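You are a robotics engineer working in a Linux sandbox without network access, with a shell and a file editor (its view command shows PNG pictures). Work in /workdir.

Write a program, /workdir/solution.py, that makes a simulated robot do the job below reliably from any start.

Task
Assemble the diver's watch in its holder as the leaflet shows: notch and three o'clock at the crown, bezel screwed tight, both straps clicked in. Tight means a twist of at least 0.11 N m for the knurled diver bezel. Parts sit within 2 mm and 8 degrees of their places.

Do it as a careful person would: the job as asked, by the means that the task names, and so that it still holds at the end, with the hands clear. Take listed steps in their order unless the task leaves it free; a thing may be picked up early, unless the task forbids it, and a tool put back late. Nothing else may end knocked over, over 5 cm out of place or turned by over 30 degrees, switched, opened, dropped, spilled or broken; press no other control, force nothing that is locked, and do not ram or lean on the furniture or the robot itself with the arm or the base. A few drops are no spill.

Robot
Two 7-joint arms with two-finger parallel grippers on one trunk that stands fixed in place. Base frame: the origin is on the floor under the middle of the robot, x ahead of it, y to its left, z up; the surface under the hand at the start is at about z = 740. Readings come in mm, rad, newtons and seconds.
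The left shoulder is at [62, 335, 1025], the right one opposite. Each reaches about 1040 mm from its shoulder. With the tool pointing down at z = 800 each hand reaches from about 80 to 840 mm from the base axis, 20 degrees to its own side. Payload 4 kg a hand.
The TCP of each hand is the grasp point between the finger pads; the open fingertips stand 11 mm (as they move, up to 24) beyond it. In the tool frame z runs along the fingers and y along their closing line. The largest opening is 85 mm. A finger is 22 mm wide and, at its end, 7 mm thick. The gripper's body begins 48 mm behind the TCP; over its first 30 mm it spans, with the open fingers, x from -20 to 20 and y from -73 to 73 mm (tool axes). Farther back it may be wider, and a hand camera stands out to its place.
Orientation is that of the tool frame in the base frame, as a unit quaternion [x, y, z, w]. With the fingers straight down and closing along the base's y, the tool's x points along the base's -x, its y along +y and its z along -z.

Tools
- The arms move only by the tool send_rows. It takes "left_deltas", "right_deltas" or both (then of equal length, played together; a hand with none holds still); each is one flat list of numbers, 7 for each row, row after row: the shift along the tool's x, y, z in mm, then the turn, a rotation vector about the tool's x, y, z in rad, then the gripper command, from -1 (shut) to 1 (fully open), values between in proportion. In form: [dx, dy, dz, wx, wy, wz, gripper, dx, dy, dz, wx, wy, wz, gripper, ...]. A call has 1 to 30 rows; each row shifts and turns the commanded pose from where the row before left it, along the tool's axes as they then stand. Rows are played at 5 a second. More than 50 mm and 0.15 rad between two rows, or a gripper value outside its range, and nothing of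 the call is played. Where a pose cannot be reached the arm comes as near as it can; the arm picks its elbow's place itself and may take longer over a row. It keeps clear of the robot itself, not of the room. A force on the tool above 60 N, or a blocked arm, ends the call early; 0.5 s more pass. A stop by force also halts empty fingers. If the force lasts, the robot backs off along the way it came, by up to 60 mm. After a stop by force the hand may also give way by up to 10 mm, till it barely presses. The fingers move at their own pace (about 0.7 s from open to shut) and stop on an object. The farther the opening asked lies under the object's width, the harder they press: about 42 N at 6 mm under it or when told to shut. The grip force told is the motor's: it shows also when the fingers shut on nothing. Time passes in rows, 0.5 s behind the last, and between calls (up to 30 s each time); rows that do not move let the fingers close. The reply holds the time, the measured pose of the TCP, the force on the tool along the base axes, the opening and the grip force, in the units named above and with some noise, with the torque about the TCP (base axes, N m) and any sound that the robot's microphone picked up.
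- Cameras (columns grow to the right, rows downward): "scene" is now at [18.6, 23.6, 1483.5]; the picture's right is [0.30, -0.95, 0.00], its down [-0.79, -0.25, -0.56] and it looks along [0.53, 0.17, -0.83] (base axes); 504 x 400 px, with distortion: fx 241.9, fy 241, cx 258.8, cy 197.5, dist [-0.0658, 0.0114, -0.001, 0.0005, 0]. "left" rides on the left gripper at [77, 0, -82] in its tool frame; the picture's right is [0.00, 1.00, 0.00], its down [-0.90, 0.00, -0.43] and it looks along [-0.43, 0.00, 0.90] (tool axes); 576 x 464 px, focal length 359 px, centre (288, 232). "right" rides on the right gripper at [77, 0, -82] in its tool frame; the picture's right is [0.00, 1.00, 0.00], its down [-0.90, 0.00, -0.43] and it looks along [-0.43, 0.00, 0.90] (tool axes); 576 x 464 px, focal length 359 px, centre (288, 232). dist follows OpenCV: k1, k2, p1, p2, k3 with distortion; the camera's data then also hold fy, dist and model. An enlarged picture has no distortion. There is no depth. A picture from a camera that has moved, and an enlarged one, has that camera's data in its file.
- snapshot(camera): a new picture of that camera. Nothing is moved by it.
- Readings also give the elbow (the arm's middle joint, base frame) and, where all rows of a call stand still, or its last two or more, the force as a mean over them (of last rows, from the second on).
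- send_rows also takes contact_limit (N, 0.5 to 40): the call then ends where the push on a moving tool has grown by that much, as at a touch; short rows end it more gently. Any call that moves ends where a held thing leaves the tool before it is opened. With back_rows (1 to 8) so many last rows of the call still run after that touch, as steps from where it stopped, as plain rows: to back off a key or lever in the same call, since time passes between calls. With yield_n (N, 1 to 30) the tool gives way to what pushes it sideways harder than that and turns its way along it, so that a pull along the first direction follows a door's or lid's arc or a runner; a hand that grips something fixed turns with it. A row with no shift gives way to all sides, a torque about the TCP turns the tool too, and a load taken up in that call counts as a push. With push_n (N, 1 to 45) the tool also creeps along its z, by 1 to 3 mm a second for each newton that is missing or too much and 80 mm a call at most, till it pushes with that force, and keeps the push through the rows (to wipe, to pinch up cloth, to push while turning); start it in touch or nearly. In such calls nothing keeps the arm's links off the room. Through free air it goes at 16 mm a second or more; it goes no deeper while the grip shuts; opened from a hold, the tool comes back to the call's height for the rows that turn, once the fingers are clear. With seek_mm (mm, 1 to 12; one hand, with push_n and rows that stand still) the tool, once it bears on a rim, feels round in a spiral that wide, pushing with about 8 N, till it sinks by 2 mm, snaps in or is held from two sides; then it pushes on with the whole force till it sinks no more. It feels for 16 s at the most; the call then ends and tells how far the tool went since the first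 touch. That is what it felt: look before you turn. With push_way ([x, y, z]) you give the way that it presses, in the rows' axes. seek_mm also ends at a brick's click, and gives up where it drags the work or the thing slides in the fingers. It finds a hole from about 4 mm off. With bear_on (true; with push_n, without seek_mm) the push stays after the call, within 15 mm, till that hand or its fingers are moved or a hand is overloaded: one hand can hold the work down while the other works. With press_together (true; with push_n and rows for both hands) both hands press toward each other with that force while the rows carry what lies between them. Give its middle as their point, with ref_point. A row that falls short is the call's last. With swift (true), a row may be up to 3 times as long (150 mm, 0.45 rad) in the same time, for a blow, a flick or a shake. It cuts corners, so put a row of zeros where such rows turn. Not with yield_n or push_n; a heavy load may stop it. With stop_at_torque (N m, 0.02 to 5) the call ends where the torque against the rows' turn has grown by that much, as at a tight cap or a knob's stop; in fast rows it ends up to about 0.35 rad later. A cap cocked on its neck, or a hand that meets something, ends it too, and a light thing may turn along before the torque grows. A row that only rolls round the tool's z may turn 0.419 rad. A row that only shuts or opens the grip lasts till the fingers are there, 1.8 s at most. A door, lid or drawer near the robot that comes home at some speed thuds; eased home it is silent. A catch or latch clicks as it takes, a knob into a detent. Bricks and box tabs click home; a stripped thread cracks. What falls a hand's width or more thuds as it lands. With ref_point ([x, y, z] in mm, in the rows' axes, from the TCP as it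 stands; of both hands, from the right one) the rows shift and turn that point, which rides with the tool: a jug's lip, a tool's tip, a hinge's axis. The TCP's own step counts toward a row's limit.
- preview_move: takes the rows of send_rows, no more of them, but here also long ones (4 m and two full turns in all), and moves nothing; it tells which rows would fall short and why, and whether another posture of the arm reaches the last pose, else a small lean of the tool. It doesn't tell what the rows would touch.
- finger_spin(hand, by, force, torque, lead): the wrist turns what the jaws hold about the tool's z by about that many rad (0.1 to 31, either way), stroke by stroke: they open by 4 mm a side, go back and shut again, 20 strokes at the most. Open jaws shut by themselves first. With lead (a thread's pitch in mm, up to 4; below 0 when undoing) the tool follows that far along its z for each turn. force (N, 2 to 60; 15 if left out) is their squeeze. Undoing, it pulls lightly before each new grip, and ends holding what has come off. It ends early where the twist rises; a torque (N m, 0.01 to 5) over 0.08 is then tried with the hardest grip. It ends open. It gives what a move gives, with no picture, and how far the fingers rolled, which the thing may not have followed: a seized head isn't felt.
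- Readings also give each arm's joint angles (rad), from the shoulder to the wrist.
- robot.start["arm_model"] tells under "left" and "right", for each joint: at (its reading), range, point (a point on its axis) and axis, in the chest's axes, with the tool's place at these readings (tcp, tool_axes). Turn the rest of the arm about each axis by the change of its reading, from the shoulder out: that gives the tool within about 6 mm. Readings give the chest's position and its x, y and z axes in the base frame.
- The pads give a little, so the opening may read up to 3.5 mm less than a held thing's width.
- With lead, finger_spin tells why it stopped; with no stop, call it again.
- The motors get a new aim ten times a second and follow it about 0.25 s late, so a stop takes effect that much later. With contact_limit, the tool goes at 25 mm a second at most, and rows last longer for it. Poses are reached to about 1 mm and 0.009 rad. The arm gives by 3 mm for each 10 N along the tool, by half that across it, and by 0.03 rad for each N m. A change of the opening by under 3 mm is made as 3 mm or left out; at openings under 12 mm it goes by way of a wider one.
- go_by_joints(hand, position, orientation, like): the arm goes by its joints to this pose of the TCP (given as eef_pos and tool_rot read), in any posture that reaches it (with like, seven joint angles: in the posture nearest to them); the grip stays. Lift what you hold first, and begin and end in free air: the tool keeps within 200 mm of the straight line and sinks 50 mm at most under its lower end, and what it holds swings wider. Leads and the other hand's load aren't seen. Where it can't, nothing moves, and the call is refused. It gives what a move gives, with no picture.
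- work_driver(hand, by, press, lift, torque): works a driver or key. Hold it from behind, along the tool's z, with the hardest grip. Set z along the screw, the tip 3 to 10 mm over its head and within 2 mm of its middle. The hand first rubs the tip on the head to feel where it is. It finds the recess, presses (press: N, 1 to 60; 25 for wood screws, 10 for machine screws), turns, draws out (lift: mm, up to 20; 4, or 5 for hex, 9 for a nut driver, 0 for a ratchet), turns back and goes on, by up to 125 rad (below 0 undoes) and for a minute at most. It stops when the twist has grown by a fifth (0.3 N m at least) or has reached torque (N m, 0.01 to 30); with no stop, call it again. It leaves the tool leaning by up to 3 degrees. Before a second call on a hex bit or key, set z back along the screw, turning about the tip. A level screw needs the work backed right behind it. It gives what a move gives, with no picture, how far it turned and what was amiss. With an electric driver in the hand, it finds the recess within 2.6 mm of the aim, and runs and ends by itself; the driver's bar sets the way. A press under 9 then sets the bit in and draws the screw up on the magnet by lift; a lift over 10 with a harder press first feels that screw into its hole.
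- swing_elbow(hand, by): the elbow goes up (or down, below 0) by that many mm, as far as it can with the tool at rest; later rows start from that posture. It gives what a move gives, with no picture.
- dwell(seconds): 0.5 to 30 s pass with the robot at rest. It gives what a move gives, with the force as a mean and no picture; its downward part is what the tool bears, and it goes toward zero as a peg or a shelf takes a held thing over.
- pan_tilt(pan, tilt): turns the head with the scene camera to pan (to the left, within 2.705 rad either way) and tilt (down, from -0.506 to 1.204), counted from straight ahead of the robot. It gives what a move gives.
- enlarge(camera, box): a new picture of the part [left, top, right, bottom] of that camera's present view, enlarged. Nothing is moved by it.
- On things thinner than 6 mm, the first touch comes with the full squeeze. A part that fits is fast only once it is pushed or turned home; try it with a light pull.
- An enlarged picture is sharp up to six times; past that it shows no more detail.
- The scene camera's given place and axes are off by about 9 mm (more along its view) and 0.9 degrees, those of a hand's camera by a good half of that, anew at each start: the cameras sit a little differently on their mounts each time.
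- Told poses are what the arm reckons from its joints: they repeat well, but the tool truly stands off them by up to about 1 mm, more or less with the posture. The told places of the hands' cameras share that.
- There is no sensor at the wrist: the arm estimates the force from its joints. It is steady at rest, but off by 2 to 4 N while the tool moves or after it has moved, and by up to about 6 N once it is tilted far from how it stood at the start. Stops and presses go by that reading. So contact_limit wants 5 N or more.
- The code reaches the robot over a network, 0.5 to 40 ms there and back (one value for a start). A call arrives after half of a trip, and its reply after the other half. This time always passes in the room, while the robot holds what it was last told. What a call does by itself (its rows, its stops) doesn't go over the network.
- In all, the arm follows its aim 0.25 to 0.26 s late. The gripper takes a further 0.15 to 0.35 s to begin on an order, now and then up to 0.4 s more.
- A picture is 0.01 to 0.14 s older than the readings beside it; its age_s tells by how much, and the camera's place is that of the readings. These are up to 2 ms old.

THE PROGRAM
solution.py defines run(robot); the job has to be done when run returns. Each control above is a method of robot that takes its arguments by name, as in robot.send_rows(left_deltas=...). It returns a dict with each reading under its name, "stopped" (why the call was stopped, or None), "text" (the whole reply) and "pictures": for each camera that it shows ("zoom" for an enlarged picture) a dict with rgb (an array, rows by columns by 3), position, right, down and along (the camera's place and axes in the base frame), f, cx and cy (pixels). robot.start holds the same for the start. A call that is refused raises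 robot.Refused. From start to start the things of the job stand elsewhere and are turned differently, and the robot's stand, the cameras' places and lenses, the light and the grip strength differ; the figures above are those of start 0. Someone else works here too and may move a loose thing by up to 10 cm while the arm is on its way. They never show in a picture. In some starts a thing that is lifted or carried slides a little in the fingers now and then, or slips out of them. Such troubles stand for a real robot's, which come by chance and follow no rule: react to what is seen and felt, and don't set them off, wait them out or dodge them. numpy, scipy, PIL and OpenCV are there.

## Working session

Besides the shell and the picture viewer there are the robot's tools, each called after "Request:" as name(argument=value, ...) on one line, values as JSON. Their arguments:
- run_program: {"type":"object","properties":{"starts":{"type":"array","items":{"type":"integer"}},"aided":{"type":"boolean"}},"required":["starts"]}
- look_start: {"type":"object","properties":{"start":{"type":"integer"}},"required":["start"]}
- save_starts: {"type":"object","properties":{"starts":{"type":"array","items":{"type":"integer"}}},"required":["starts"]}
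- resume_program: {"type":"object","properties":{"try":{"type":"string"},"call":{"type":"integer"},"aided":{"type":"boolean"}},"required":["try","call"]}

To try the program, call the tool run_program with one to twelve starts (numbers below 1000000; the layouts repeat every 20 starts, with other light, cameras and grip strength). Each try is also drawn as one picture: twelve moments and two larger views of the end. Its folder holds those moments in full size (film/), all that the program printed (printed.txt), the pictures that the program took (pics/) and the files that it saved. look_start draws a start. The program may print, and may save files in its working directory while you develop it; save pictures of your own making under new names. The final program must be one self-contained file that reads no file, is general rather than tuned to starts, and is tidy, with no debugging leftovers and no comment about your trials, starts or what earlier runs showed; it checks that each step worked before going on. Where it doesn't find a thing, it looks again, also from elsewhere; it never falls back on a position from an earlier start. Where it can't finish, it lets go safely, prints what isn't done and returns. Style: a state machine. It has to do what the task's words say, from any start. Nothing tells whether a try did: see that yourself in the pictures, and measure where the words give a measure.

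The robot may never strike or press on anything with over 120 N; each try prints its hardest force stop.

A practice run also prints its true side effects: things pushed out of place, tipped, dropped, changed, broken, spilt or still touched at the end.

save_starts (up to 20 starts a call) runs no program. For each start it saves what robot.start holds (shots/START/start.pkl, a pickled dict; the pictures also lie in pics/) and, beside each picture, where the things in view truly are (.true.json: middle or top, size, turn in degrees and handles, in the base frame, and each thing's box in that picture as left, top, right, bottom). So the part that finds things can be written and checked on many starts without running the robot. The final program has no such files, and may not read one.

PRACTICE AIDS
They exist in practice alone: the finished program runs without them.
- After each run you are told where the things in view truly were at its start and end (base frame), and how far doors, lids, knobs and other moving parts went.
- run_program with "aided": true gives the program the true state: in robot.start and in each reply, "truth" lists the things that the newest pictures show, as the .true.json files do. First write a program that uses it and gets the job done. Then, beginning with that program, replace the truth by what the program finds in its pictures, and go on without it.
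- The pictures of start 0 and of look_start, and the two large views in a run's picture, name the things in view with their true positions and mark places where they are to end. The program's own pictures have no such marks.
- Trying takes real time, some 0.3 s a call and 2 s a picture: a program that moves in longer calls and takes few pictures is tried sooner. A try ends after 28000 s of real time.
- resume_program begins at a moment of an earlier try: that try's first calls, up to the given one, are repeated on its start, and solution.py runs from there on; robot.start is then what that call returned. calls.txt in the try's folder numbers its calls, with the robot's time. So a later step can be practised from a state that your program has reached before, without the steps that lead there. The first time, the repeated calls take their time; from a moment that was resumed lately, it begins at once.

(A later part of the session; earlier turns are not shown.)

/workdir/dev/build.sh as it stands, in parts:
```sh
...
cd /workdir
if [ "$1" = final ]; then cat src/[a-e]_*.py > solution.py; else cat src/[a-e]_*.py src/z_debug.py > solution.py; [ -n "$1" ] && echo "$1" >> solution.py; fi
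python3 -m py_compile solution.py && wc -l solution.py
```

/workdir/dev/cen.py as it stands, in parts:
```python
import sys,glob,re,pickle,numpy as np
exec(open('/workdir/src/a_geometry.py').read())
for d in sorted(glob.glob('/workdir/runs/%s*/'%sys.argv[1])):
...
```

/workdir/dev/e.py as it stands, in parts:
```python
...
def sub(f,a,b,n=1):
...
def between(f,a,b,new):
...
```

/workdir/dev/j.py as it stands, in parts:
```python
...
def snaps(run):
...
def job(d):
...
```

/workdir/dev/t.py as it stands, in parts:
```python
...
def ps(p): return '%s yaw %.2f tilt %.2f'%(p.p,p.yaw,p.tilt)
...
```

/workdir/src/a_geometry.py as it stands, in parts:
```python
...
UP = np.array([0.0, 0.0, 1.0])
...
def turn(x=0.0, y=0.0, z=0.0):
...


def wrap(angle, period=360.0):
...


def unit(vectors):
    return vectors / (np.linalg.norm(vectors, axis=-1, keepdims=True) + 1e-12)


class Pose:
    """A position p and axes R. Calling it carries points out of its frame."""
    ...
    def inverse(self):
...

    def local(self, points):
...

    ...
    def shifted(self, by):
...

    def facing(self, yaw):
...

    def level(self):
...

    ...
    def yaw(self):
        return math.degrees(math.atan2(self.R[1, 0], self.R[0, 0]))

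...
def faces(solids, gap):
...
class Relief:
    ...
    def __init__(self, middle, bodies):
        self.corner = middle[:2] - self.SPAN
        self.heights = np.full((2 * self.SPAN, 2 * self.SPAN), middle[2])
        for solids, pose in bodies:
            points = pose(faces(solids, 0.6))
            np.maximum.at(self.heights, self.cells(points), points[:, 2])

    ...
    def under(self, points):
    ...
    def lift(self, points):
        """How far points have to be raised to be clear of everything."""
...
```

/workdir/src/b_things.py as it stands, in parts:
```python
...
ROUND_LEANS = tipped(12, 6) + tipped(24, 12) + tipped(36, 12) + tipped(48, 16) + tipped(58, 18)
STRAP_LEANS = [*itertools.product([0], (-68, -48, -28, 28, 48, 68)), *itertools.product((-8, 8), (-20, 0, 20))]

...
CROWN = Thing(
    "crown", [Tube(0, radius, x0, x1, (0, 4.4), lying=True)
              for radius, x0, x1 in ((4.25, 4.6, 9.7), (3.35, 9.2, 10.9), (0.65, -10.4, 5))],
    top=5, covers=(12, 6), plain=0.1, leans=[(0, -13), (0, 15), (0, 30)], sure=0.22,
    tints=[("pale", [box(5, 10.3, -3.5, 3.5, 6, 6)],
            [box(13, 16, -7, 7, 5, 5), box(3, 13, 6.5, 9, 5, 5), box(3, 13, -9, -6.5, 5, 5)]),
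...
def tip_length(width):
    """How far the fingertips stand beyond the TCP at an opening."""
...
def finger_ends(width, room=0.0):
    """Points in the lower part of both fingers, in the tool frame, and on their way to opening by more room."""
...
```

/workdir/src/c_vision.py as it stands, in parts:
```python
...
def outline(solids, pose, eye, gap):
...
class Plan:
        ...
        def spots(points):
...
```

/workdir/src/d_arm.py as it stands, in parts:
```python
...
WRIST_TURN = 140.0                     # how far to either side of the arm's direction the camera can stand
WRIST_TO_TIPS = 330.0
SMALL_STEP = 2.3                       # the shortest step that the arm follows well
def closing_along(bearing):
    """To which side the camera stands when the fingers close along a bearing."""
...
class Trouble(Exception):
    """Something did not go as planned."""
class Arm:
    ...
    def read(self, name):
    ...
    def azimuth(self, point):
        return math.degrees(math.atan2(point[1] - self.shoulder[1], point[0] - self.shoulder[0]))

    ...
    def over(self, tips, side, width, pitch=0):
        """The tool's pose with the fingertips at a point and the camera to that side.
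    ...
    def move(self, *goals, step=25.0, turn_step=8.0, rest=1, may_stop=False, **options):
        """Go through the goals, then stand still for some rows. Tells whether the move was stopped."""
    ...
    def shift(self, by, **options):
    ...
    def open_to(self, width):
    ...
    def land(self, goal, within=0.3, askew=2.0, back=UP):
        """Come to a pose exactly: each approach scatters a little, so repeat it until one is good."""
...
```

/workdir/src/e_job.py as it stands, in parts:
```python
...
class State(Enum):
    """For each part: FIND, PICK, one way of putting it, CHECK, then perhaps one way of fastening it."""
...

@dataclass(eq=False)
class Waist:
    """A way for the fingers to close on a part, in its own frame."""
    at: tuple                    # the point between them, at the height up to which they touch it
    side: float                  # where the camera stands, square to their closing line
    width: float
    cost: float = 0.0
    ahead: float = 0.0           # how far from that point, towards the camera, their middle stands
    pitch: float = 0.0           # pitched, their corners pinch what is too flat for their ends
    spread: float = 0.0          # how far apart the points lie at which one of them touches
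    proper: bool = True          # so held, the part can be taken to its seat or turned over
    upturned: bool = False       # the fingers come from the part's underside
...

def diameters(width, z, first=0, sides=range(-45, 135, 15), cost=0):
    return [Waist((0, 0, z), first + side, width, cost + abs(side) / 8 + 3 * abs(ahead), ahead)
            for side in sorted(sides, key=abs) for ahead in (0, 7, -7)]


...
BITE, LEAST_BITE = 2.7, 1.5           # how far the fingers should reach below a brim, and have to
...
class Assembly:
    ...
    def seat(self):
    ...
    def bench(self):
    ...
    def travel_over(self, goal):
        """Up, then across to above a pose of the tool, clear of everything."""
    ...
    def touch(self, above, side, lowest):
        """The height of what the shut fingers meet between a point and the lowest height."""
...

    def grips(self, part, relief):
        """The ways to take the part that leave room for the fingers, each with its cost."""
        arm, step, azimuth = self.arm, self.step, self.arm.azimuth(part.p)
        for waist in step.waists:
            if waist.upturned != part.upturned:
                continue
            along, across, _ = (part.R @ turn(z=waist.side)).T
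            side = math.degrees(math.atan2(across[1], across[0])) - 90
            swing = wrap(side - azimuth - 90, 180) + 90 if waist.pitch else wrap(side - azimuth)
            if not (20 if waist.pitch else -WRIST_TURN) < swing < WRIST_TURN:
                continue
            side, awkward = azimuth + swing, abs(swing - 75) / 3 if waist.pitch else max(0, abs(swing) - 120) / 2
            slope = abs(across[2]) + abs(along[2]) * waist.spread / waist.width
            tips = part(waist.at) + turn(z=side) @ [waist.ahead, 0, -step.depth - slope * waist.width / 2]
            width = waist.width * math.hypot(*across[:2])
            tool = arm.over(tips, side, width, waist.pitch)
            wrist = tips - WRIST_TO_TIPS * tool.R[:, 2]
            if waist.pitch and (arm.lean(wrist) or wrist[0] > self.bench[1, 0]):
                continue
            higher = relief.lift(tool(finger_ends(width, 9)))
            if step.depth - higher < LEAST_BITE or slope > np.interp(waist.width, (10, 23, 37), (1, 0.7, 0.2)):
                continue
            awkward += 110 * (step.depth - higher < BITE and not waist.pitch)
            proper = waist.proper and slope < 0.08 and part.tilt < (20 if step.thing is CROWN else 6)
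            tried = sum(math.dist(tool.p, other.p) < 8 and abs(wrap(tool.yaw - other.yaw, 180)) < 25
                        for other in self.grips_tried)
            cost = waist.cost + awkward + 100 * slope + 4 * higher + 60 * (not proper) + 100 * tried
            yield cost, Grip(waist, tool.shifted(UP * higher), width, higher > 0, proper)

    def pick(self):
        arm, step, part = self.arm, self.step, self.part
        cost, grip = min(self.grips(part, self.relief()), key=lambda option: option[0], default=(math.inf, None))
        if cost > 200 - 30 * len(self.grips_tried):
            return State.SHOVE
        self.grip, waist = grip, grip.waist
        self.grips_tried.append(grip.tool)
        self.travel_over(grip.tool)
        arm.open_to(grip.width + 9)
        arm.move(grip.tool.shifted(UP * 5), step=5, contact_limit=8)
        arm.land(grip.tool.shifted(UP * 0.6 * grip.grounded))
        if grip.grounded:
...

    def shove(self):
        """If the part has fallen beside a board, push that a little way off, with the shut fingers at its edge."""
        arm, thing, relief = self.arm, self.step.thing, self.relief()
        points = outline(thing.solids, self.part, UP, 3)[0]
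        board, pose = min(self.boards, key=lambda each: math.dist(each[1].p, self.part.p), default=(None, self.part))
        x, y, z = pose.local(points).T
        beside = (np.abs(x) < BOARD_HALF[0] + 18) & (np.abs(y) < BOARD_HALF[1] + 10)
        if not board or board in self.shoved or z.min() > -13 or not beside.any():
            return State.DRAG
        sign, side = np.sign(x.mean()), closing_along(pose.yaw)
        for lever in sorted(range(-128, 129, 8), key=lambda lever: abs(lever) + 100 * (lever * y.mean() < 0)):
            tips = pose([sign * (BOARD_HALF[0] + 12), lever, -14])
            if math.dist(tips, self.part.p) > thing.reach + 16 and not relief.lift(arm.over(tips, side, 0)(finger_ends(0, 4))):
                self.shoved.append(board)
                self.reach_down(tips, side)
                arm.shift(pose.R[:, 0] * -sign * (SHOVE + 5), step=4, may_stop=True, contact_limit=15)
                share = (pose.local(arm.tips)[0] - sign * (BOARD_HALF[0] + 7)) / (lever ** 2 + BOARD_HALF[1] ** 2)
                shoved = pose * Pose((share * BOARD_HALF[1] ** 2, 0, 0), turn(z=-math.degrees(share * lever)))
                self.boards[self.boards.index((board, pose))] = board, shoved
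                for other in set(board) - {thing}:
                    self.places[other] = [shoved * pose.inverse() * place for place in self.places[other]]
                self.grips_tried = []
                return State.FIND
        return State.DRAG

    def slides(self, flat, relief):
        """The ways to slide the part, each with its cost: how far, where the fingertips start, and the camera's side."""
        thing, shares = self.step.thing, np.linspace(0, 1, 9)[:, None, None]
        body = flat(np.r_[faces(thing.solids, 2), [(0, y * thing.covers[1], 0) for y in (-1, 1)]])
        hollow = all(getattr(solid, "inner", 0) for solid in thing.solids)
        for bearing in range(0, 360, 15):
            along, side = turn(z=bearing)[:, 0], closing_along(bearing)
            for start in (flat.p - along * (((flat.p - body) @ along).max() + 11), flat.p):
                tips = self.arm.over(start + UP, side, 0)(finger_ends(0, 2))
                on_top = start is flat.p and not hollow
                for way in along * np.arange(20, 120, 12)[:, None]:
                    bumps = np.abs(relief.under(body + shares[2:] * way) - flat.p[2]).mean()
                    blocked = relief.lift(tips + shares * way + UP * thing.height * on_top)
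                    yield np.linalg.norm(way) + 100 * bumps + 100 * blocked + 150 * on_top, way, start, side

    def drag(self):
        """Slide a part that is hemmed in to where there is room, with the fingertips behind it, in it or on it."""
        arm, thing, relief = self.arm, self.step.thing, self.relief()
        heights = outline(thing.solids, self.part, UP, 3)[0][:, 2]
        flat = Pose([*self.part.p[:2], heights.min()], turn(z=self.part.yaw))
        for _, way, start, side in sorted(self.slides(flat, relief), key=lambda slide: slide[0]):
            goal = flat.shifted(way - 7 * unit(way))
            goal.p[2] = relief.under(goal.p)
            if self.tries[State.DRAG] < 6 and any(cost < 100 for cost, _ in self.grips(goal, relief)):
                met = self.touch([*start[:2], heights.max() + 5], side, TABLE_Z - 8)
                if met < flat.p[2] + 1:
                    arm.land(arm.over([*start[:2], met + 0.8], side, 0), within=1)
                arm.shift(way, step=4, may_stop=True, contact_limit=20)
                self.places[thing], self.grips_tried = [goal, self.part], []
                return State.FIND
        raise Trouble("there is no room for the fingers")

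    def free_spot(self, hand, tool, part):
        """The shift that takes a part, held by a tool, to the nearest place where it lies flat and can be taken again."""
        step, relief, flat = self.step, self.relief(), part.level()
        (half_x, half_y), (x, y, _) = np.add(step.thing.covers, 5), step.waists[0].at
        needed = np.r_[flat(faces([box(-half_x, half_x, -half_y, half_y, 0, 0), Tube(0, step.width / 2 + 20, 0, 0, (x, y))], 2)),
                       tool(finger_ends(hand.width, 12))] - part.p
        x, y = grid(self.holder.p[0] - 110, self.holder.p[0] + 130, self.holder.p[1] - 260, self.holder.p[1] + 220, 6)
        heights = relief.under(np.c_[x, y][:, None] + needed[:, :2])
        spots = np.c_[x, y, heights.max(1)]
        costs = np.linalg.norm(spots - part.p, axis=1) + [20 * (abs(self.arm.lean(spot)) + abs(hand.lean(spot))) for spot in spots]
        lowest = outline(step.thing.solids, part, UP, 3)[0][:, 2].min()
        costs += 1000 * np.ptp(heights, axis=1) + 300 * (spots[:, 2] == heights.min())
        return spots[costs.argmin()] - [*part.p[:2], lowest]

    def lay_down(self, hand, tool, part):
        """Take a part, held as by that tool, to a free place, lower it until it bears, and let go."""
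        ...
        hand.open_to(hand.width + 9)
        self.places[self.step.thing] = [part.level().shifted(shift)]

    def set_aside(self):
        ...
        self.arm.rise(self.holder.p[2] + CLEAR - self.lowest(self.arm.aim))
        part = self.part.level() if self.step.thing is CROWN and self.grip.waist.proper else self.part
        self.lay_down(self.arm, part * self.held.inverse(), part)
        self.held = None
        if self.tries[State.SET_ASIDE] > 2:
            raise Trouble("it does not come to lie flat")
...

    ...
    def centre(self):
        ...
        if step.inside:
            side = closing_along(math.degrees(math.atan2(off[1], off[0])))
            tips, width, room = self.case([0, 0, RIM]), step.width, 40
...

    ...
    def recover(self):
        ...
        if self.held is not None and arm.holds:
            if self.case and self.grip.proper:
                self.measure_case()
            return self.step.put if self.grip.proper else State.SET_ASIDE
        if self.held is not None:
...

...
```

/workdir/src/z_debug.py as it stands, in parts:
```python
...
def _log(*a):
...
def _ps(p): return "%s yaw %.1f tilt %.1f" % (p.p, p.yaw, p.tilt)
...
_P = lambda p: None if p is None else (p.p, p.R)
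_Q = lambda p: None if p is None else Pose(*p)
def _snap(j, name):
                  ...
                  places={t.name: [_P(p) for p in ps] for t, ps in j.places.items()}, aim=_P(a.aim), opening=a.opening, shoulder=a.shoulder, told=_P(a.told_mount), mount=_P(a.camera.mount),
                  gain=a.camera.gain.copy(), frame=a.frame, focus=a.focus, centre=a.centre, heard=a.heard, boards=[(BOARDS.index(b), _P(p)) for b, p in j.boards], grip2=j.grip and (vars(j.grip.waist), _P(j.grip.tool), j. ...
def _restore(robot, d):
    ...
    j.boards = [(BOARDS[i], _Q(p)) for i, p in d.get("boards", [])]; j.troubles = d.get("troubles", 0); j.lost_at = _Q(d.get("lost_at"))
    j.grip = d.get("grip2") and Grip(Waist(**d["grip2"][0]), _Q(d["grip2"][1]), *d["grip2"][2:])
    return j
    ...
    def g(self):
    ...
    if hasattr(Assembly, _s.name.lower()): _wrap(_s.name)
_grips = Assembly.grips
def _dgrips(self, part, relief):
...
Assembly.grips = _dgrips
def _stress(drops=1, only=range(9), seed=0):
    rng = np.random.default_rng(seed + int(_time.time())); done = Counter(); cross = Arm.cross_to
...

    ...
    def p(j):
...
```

View /tmp/m.png

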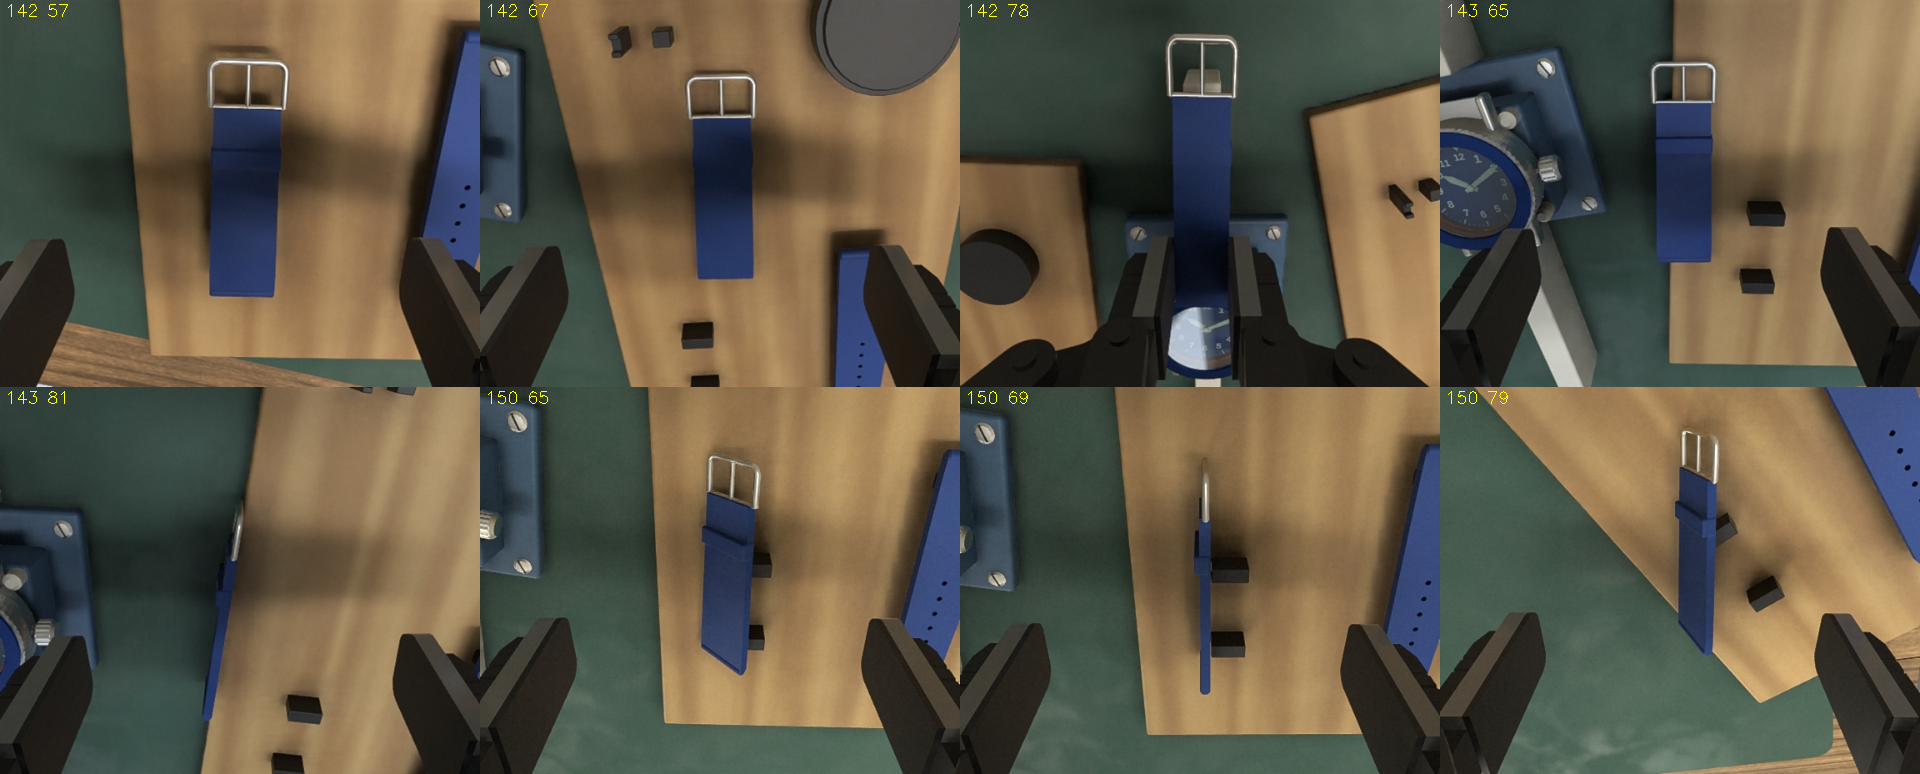

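```bash
cd /workdir; python3 - <<'E'
exec(open('dev/e.py').read())
J='e_job.py'
sub('b_things.py',"(-68, -48, -28, 28, 48, 68)","(-88, -68, -48, -28, 28, 48, 68, 88)")
between(J,'''@dataclass
class Grip:''','''def diameters(''','''@dataclass
class Grip:
    tool: Pose
    width: float
    part: Pose                   # how the part stands once the fingers have closed
    laid: Pose                   # how it is laid down if the grip does not do for taking it to its seat, else None
    waist: Waist = None          # without one, the fingers shut on its faces
    grounded: bool = False       # the fingertips go down until they touch


''')
between(J,'''    def grips(self, part, relief):''','''    def shove(self):''','''    def grips(self, part, relief):
        """The ways to take the part by a waist that leave room for the fingers, each with its cost."""
        arm, step, azimuth = self.arm, self.step, self.arm.azimuth(part.p)
        for waist in step.waists:
            along, across, _ = (part.R @ turn(z=waist.side)).T
            swing = bearing_of(across) - 90 - azimuth
            swing = wrap(swing - 90, 180) + 90 if waist.pitch else wrap(swing)
            slope = abs(across[2]) + abs(along[2]) * waist.spread / waist.width
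            if (waist.upturned != part.upturned or not (20 if waist.pitch else -WRIST_TURN) < swing < WRIST_TURN
                    or slope > np.interp(waist.width, (10, 23, 37), (1, 0.55, 0.2))):
                continue
            tips = part(waist.at) + turn(z=azimuth + swing) @ [waist.ahead, 0, -step.depth - slope * waist.width / 2]
            width = waist.width * math.hypot(*across[:2])
            tool = arm.over(tips, azimuth + swing, width, waist.pitch)
            higher, cramped = (relief.lift(tool(finger_ends(width, room))) for room in (9, 17))
            wrist = tips - WRIST_TO_TIPS * tool.R[:, 2]
            if step.depth - higher < LEAST_BITE or waist.pitch and (arm.lean(wrist) or wrist[0] > self.bench[1, 0]):
                continue
            proper = waist.proper and slope < 0.08 and part.tilt < (20 if step.thing is CROWN else 6)
            laid = None if proper else part.level() if step.thing is CROWN and waist.proper else part
            awkward = abs(swing - 75) / 3 if waist.pitch else max(0, abs(swing) - 120) / 2 + 110 * (step.depth - higher < BITE)
            cost = waist.cost + awkward + 100 * slope + 4 * higher + 3 * min(cramped - higher, 5) + 60 * (not proper)
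            yield cost, Grip(tool.shifted(UP * higher), width, part, laid, waist, higher > 0)

    def face_grips(self, part, relief):
        """The same for a thin part that leans: the closing fingers stand it on its low edge and hold it by its faces."""
        step, normal = self.step, part.R[:, 2]
        hinge = unit(np.cross(UP, normal))
        if not step.thing.round:
            hinge = part.R[:, 1] * np.sign(part.R[:, 1] @ hinge)
        fall = np.cross(hinge, normal) * step.width
        run, lean = fall * [1, 1, 0], math.degrees(math.atan2(-fall[2], math.hypot(*fall[:2])))
        width, side = 1.5 * np.linalg.norm(run) + 2 * step.thing.height, closing_along(bearing_of(hinge) + 90)
        for at in sorted({waist.at for waist in step.waists}) if step.thing.height < 5 else ():
            foot = part(at) + fall / 2
            tool = self.arm.over(foot - run / 4 + UP * max(6, -fall[2] - 13), side, 0)
            tool = tool.shifted(UP * relief.lift(tool(finger_ends(0, width + 9)) - UP))
            bite = (foot - fall - tool([0, 0, tip_length(width)]))[2]
            if bite > 2:
                stood, laid = (Pose(foot, turn(*hinge * (angle - lean))) * Pose(-foot) * part for angle in (90, 65))
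                yield 140 - 2 * bite + abs(at[1]) / 5, Grip(tool, width, stood, laid)

    def best_grip(self):
        """The cheapest grip, counting against those that are like one that has failed. None if all are poor."""
        relief, options = self.relief(), [(200 - 30 * len(self.grips_tried), None)]
        for cost, grip in itertools.chain(self.grips(self.part, relief), self.face_grips(self.part, relief)):
            alike = sum(math.dist(grip.tool.p, other.p) < 8 and abs(wrap(grip.tool.yaw - other.yaw, 180)) < 25
                        for other in self.grips_tried)
            options.append((cost + 100 * alike, grip))
        return min(options, key=lambda option: option[0])[1]

    def pick(self):
        arm, step, grip = self.arm, self.step, self.best_grip()
        if not grip:
            return State.SHOVE
        self.grip, waist, part = grip, grip.waist, grip.part
        self.grips_tried.append(grip.tool)
        self.travel_over(grip.tool)
        arm.open_to(grip.width + 9)
        arm.move(grip.tool.shifted(UP * 5), step=5, contact_limit=8)
        arm.land(grip.tool.shifted(UP * 0.6 * grip.grounded))
        if grip.grounded:
            arm.shift(-UP * SMALL_STEP)
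        arm.open_to(grip.width - step.squeeze if waist else 0)
        if waist and (not arm.holds or arm.width > grip.width + 2.5):
            raise Trouble("the fingers did not get hold of it")
        self.grips_tried, arm.heard = [], ""
        if step.thing.round and not step.thing.key and not grip.laid:
            part = part.facing(grip.tool.yaw + (self.seat.yaw - arm.azimuth(self.seat.p) - 75 if waist.pitch else 0))
        self.held = arm.tool.inverse() * part
        if part.upturned or grip.laid:
            return State.SET_ASIDE if grip.laid else State.TURN_OVER
        square = turn(x=-math.degrees(math.asin(self.held.R[1, 2]))) @ self.held.R
        self.held = Pose(self.held(waist.at) * [1, 0, 1] - square @ waist.at, square)
        return step.put

''')
sub(J,"z.min() > -13 or","z.min() > -11 or")
between(J,'''    def slides(self, flat, relief):''','''    def free_spot(''','''    def slides(self, flat, relief):
        """The free ways to slide the part, each with its cost: how far, and where the fingertips start.

        They start behind it, or in its hole. On top of it they would draw a board along, so that is for the mat alone.
        """
        thing, shares = self.step.thing, np.linspace(0, 1, 12)[:, None, None]
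        body = flat(np.r_[faces(thing.solids, 2), [(0, y * thing.covers[1], 0) for y in (-1, 1)]])
        hollow = all(getattr(solid, "inner", 0) for solid in thing.solids)
        for bearing in range(0, 360, 15):
            along = turn(z=bearing)[:, 0]
            starts = [(0, flat.p - along * (((flat.p - body) @ along).max() + 11))]
            if hollow or flat.p[2] < relief.ground + 3:
                starts.append((0, flat.p) if hollow else (150, flat.p + UP * thing.height))
            for (cost, start), way in itertools.product(starts, along * np.arange(20, 120, 12)[:, None]):
                tips = self.arm.over(start + UP, closing_along(bearing), 0)(finger_ends(0, 2))
                steps = relief.under(body + shares * way) - flat.p[2]
                if np.diff((steps > 2).sum(1)).max() < 2 and relief.lift(tips + shares * way) < 0.5:
                    yield cost + np.linalg.norm(way) + 50 * np.abs(steps).mean(), way, start

    def drag(self):
        """Slide a part that is hemmed in to where the fingers have room."""
        arm, thing, relief = self.arm, self.step.thing, self.relief()
        heights = outline(thing.solids, self.part, UP, 3)[0][:, 2]
        flat = Pose([*self.part.p[:2], max(heights.min(), relief.ground)], turn(z=self.part.yaw))
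        for _, way, start in sorted(self.slides(flat, relief), key=lambda slide: slide[0]):
            goal = flat.shifted(way - 7 * unit(way))
            goal.p[2] = relief.under(goal.p)
            if self.tries[State.DRAG] < 6 and any(cost < 100 for cost, _ in self.grips(goal, relief)):
                met = self.touch([*start[:2], heights.max() + 5], closing_along(bearing_of(way)), flat.p[2] - 4)
                if met < relief.under(start) + 1.5:
                    arm.land(arm.over([*start[:2], met + 0.8], closing_along(bearing_of(way)), 0), within=1)
                elif start[2] == flat.p[2]:
                    raise Trouble("the fingers do not get down beside it")
                arm.shift(way, step=4, may_stop=True, contact_limit=20)
                self.places[thing], self.grips_tried = [goal, self.part], []
                return State.FIND
        raise Trouble("there is no room for the fingers")

''')
sub('a_geometry.py',"        self.corner = middle[:2] - self.SPAN\n","        self.corner, self.ground = middle[:2] - self.SPAN, middle[2]\n")
sub('a_geometry.py',"(2 * self.SPAN, 2 * self.SPAN), middle[2])","(2 * self.SPAN, 2 * self.SPAN), self.ground)")
sub(J,"300 * (spots[:, 2] == heights.min())","300 * (spots[:, 2] == relief.ground)")
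sub('a_geometry.py','''def unit(vectors):''','''def bearing_of(vector):
    return math.degrees(math.atan2(vector[1], vector[0]))


def unit(vectors):''')
sub('a_geometry.py',"return math.degrees(math.atan2(self.R[1, 0], self.R[0, 0]))","return bearing_of(self.R[:, 0])")
sub('d_arm.py',"return math.degrees(math.atan2(point[1] - self.shoulder[1], point[0] - self.shoulder[0]))","return bearing_of(np.subtract(point[:2], self.shoulder[:2]))")
sub(J,"closing_along(math.degrees(math.atan2(off[1], off[0])))","closing_along(bearing_of(off))")
sub(J,'''        part = self.part.level() if self.step.thing is CROWN and self.grip.waist.proper else self.part
        self.lay_down(self.arm, part * self.held.inverse(), part)
''','''        self.lay_down(self.arm, self.grip.laid * self.held.inverse(), self.grip.laid)
''')
sub(J,"        self.places[self.step.thing] = [part.level().shifted(shift)]","        self.places[self.step.thing].insert(0, part.level().shifted(shift))")
sub(J,"if self.case and self.grip.proper:","if self.case and not self.grip.laid:")
sub(J,"return self.step.put if self.grip.proper else State.SET_ASIDE","return State.SET_ASIDE if self.grip.laid else self.step.put")
sub(J,"if self.tries[State.SET_ASIDE] > 2:","if self.tries[State.SET_ASIDE] > 3:")
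Z='z_debug.py'
between(Z,"_grips = Assembly.grips","def _stress(",'''_best = Assembly.best_grip
def _dbest(self):
    x = _best(self)
    if x: _log("    grip of", "part", _ps(self.part), "side %.0f" % x.tool.yaw, "tips", x.tool([0, 0, tip_length(x.width)]) - self.part.p, "w %.1f" % x.width, "FACE" if not x.waist else "pitch %d" % x.waist.pitch, "aside" if x.laid else "", "grounded", x.grounded)
    else: _log("    grip of none, part", _ps(self.part))
    return x
Assembly.best_grip = _dbest
''')
sub(Z,"grip2=j.grip and (vars(j.grip.waist), _P(j.grip.tool), j.grip.width, j.grip.grounded, j.grip.proper)","grip3=j.grip and (_P(j.grip.tool), j.grip.width, _P(j.grip.part), _P(j.grip.laid), j.grip.waist and vars(j.grip.waist), j.grip.grounded)")
sub(Z,'''j.grip = d.get("grip2") and Grip(Waist(**d["grip2"][0]), _Q(d["grip2"][1]), *d["grip2"][2:])''','''g = d.get("grip3"); j.grip = g and Grip(_Q(g[0]), g[1], _Q(g[2]), _Q(g[3]), g[4] and Waist(**g[4]), g[5])''')
E
grep -n "\.proper" src/e_job.py
cat > /tmp/q.py <<'E'
exec(open('/workdir/dev/j.py').read())
class Stop(Exception): pass
for run in sys.argv[1:]:
  seen=[]
  for d in [s for s in snaps(run) if s['state']=='PICK']:
    j=job(d)
    if any(math.dist(j.part.p,q)<3 for q in seen): continue
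    seen.append(j.part.p); t=time.time(); g=j.best_grip(); loc=j.holder.inverse()*j.part
    if abs(loc.p[2]+5)<.01 and g and g.waist is j.step.waists[0]: continue
    msg=f"{run[-3:]} {j.step.thing.name} {ps(loc)}"
    if g: print(msg,'FACE' if not g.waist else (g.waist.at[1],g.waist.side,g.waist.pitch),'aside' if g.laid else '','w %.0f'%g.width, '' if g.waist else 'tilts %.0f %.0f'%(g.part.tilt,g.laid.tilt)); continue
    def rd(tips,side): print(msg,'SHOVE at',j.holder.local(tips),'side %.0f'%side); raise Stop
    def tc(above,side,low): print(msg,'DRAG from',j.holder.local(above)-j.holder.local(j.part.p),'side %.0f'%side,end=' '); return -1e3
    def sh(way,**k): print('way',way@j.holder.R,'%.1fs'%(time.time()-t)); raise Stop
    j.reach_down=rd; j.touch=tc; j.arm.shift=sh; j.arm.land=lambda *a,**k:0
    try: j.shove(); j.drag()
    except Stop: pass
    except Trouble as e: print(msg,e)
E
python3 /tmp/q.py 064_start14{2,3,5,6,7} 065_start1{43,48,49,50} 062_start1{26,31} | cut -c1-150
```

```text
464:            proper = waist.proper and slope < 0.08 and part.tilt < (20 if step.thing is CROWN else 6)
465:            laid = None if proper else part.level() if step.thing is CROWN and waist.proper else part
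624:            if waist.upturned != self.grip.waist.upturned and waist.proper and not (waist.ahead or waist.pitch):
142 crown [ 49.79  16.62 -15.  ] yaw 4.69 tilt 0.00 (0, 0, 0.0)  w 8 Traceback (most recent call last):
  File "/tmp/q.py", line 8, in <module>
    seen.append(j.part.p); t=time.time(); g=j.best_grip(); loc=j.holder.inverse()*j.part
                                            ~~~~~~~~~~~^^
  File "/workdir/src/e_job.py", line 491, in best_grip
    for cost, grip in itertools.chain(self.grips(self.part, relief), self.face_grips(self.part, relief)):
                      ~~~~~~~~~~~~~~~^^^^^^^^^^^^^^^^^^^^^^^^^^^^^^^^^^^^^^^^^^^^^^^^^^^^^^^^^^^^^^^^^^^
  File "/workdir/src/e_job.py", line 479, in face_grips
    for at in sorted({waist.at for waist in step.waists}) if step.thing.height < 5 else ():
                      ^^^^^^^^
TypeError: unhashable type: 'numpy.ndarray'
```

```bash
cd /workdir; wc -l src/*.py; grep -n "def face_grips" -A75 src/e_job.py | head -150
```

```text
   214 src/a_geometry.py
   170 src/b_things.py
   398 src/c_vision.py
   244 src/d_arm.py
   914 src/e_job.py
   158 src/z_debug.py
  2098 total
470:    def face_grips(self, part, relief):
471-        """The same for a thin part that leans: the closing fingers stand it on its low edge and hold it by its faces."""
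472-        step, normal = self.step, part.R[:, 2]
473-        hinge = unit(np.cross(UP, normal))
474-        if not step.thing.round:
475-            hinge = part.R[:, 1] * np.sign(part.R[:, 1] @ hinge)
476-        fall = np.cross(hinge, normal) * step.width
477-        run, lean = fall * [1, 1, 0], math.degrees(math.atan2(-fall[2], math.hypot(*fall[:2])))
478-        width, side = 1.5 * np.linalg.norm(run) + 2 * step.thing.height, closing_along(bearing_of(hinge) + 90)
479-        for at in sorted({waist.at for waist in step.waists}) if step.thing.height < 5 else ():
480-            foot = part(at) + fall / 2
481-            tool = self.arm.over(foot - run / 4 + UP * max(6, -fall[2] - 13), side, 0)
482-            tool = tool.shifted(UP * relief.lift(tool(finger_ends(0, width + 9)) - UP))
483-            bite = (foot - fall - tool([0, 0, tip_length(width)]))[2]
484-            if bite > 2:
485-                stood, laid = (Pose(foot, turn(*hinge * (angle - lean))) * Pose(-foot) * part for angle in (90, 65))
486-                yield 140 - 2 * bite + abs(at[1]) / 5, Grip(tool, width, stood, laid)
487-
488-    def best_grip(self):
489-        """The cheapest grip, counting against those that are like one that has failed. None if all are poor."""
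490-        relief, options = self.relief(), [(200 - 30 * len(self.grips_tried), None)]
491-        for cost, grip in itertools.chain(self.grips(self.part, relief), self.face_grips(self.part, relief)):
492-            alike = sum(math.dist(grip.tool.p, other.p) < 8 and abs(wrap(grip.tool.yaw - other.yaw, 180)) < 25
493-                        for other in self.grips_tried)
494-            options.append((cost + 100 * alike, grip))
495-        return min(options, key=lambda option: option[0])[1]
496-
497-    def pick(self):
498-        arm, step, grip = self.arm, self.step, self.best_grip()
499-        if not grip:
500-            return State.SHOVE
501-        self.grip, waist, part = grip, grip.waist, grip.part
502-        self.grips_tried.append(grip.tool)
503-        self.travel_over(grip.tool)
504-        arm.open_to(grip.width + 9)
505-        arm.move(grip.tool.shifted(UP * 5), step=5, contact_limit=8)
506-        arm.land(grip.tool.shifted(UP * 0.6 * grip.grounded))
507-        if grip.grounded:
508-            arm.shift(-UP * SMALL_STEP)
509-        arm.open_to(grip.width - step.squeeze if waist else 0)
510-        if waist and (not arm.holds or arm.width > grip.width + 2.5):
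511-            raise Trouble("the fingers did not get hold of it")
512-        self.grips_tried, arm.heard = [], ""
513-        if step.thing.round and not step.thing.key and not grip.laid:
514-            part = part.facing(grip.tool.yaw + (self.seat.yaw - arm.azimuth(self.seat.p) - 75 if waist.pitch else 0))
515-        self.held = arm.tool.inverse() * part
516-        if part.upturned or grip.laid:
517-            return State.SET_ASIDE if grip.laid else State.TURN_OVER
518-        square = turn(x=-math.degrees(math.asin(self.held.R[1, 2]))) @ self.held.R
519-        self.held = Pose(self.held(waist.at) * [1, 0, 1] - square @ waist.at, square)
520-        return step.put
521-
522-    def shove(self):
523-        """If the part has fallen beside a board, push that a little way off, with the shut fingers at its edge."""
524-        arm, thing, relief = self.arm, self.step.thing, self.relief()
525-        points = outline(thing.solids, self.part, UP, 3)[0]
526-        board, pose = min(self.boards, key=lambda each: math.dist(each[1].p, self.part.p), default=(None, self.part))
527-        x, y, z = pose.local(points).T
528-        beside = (np.abs(x) < BOARD_HALF[0] + 18) & (np.abs(y) < BOARD_HALF[1] + 10)
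529-        if not board or board in self.shoved or z.min() > -11 or not beside.any():
530-            return State.DRAG
531-        sign, side = np.sign(x.mean()), closing_along(pose.yaw)
532-        for lever in sorted(range(-128, 129, 8), key=lambda lever: abs(lever) + 100 * (lever * y.mean() < 0)):
533-            tips = pose([sign * (BOARD_HALF[0] + 12), lever, -14])
534-            if math.dist(tips, self.part.p) > thing.reach + 16 and not relief.lift(arm.over(tips, side, 0)(finger_ends(0, 4))):
535-                self.shoved.append(board)
536-                self.reach_down(tips, side)
537-                arm.shift(pose.R[:, 0] * -sign * (SHOVE + 5), step=4, may_stop=True, contact_limit=15)
538-                share = (pose.local(arm.tips)[0] - sign * (BOARD_HALF[0] + 7)) / (lever ** 2 + BOARD_HALF[1] ** 2)
539-                shoved = pose * Pose((share * BOARD_HALF[1] ** 2, 0, 0), turn(z=-math.degrees(share * lever)))
540-                self.boards[self.boards.index((board, pose))] = board, shoved
541-                for other in set(board) - {thing}:
542-                    self.places[other] = [shoved * pose.inverse() * place for place in self.places[other]]
543-                self.grips_tried = []
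544-                return State.FIND
545-        return State.DRAG
```

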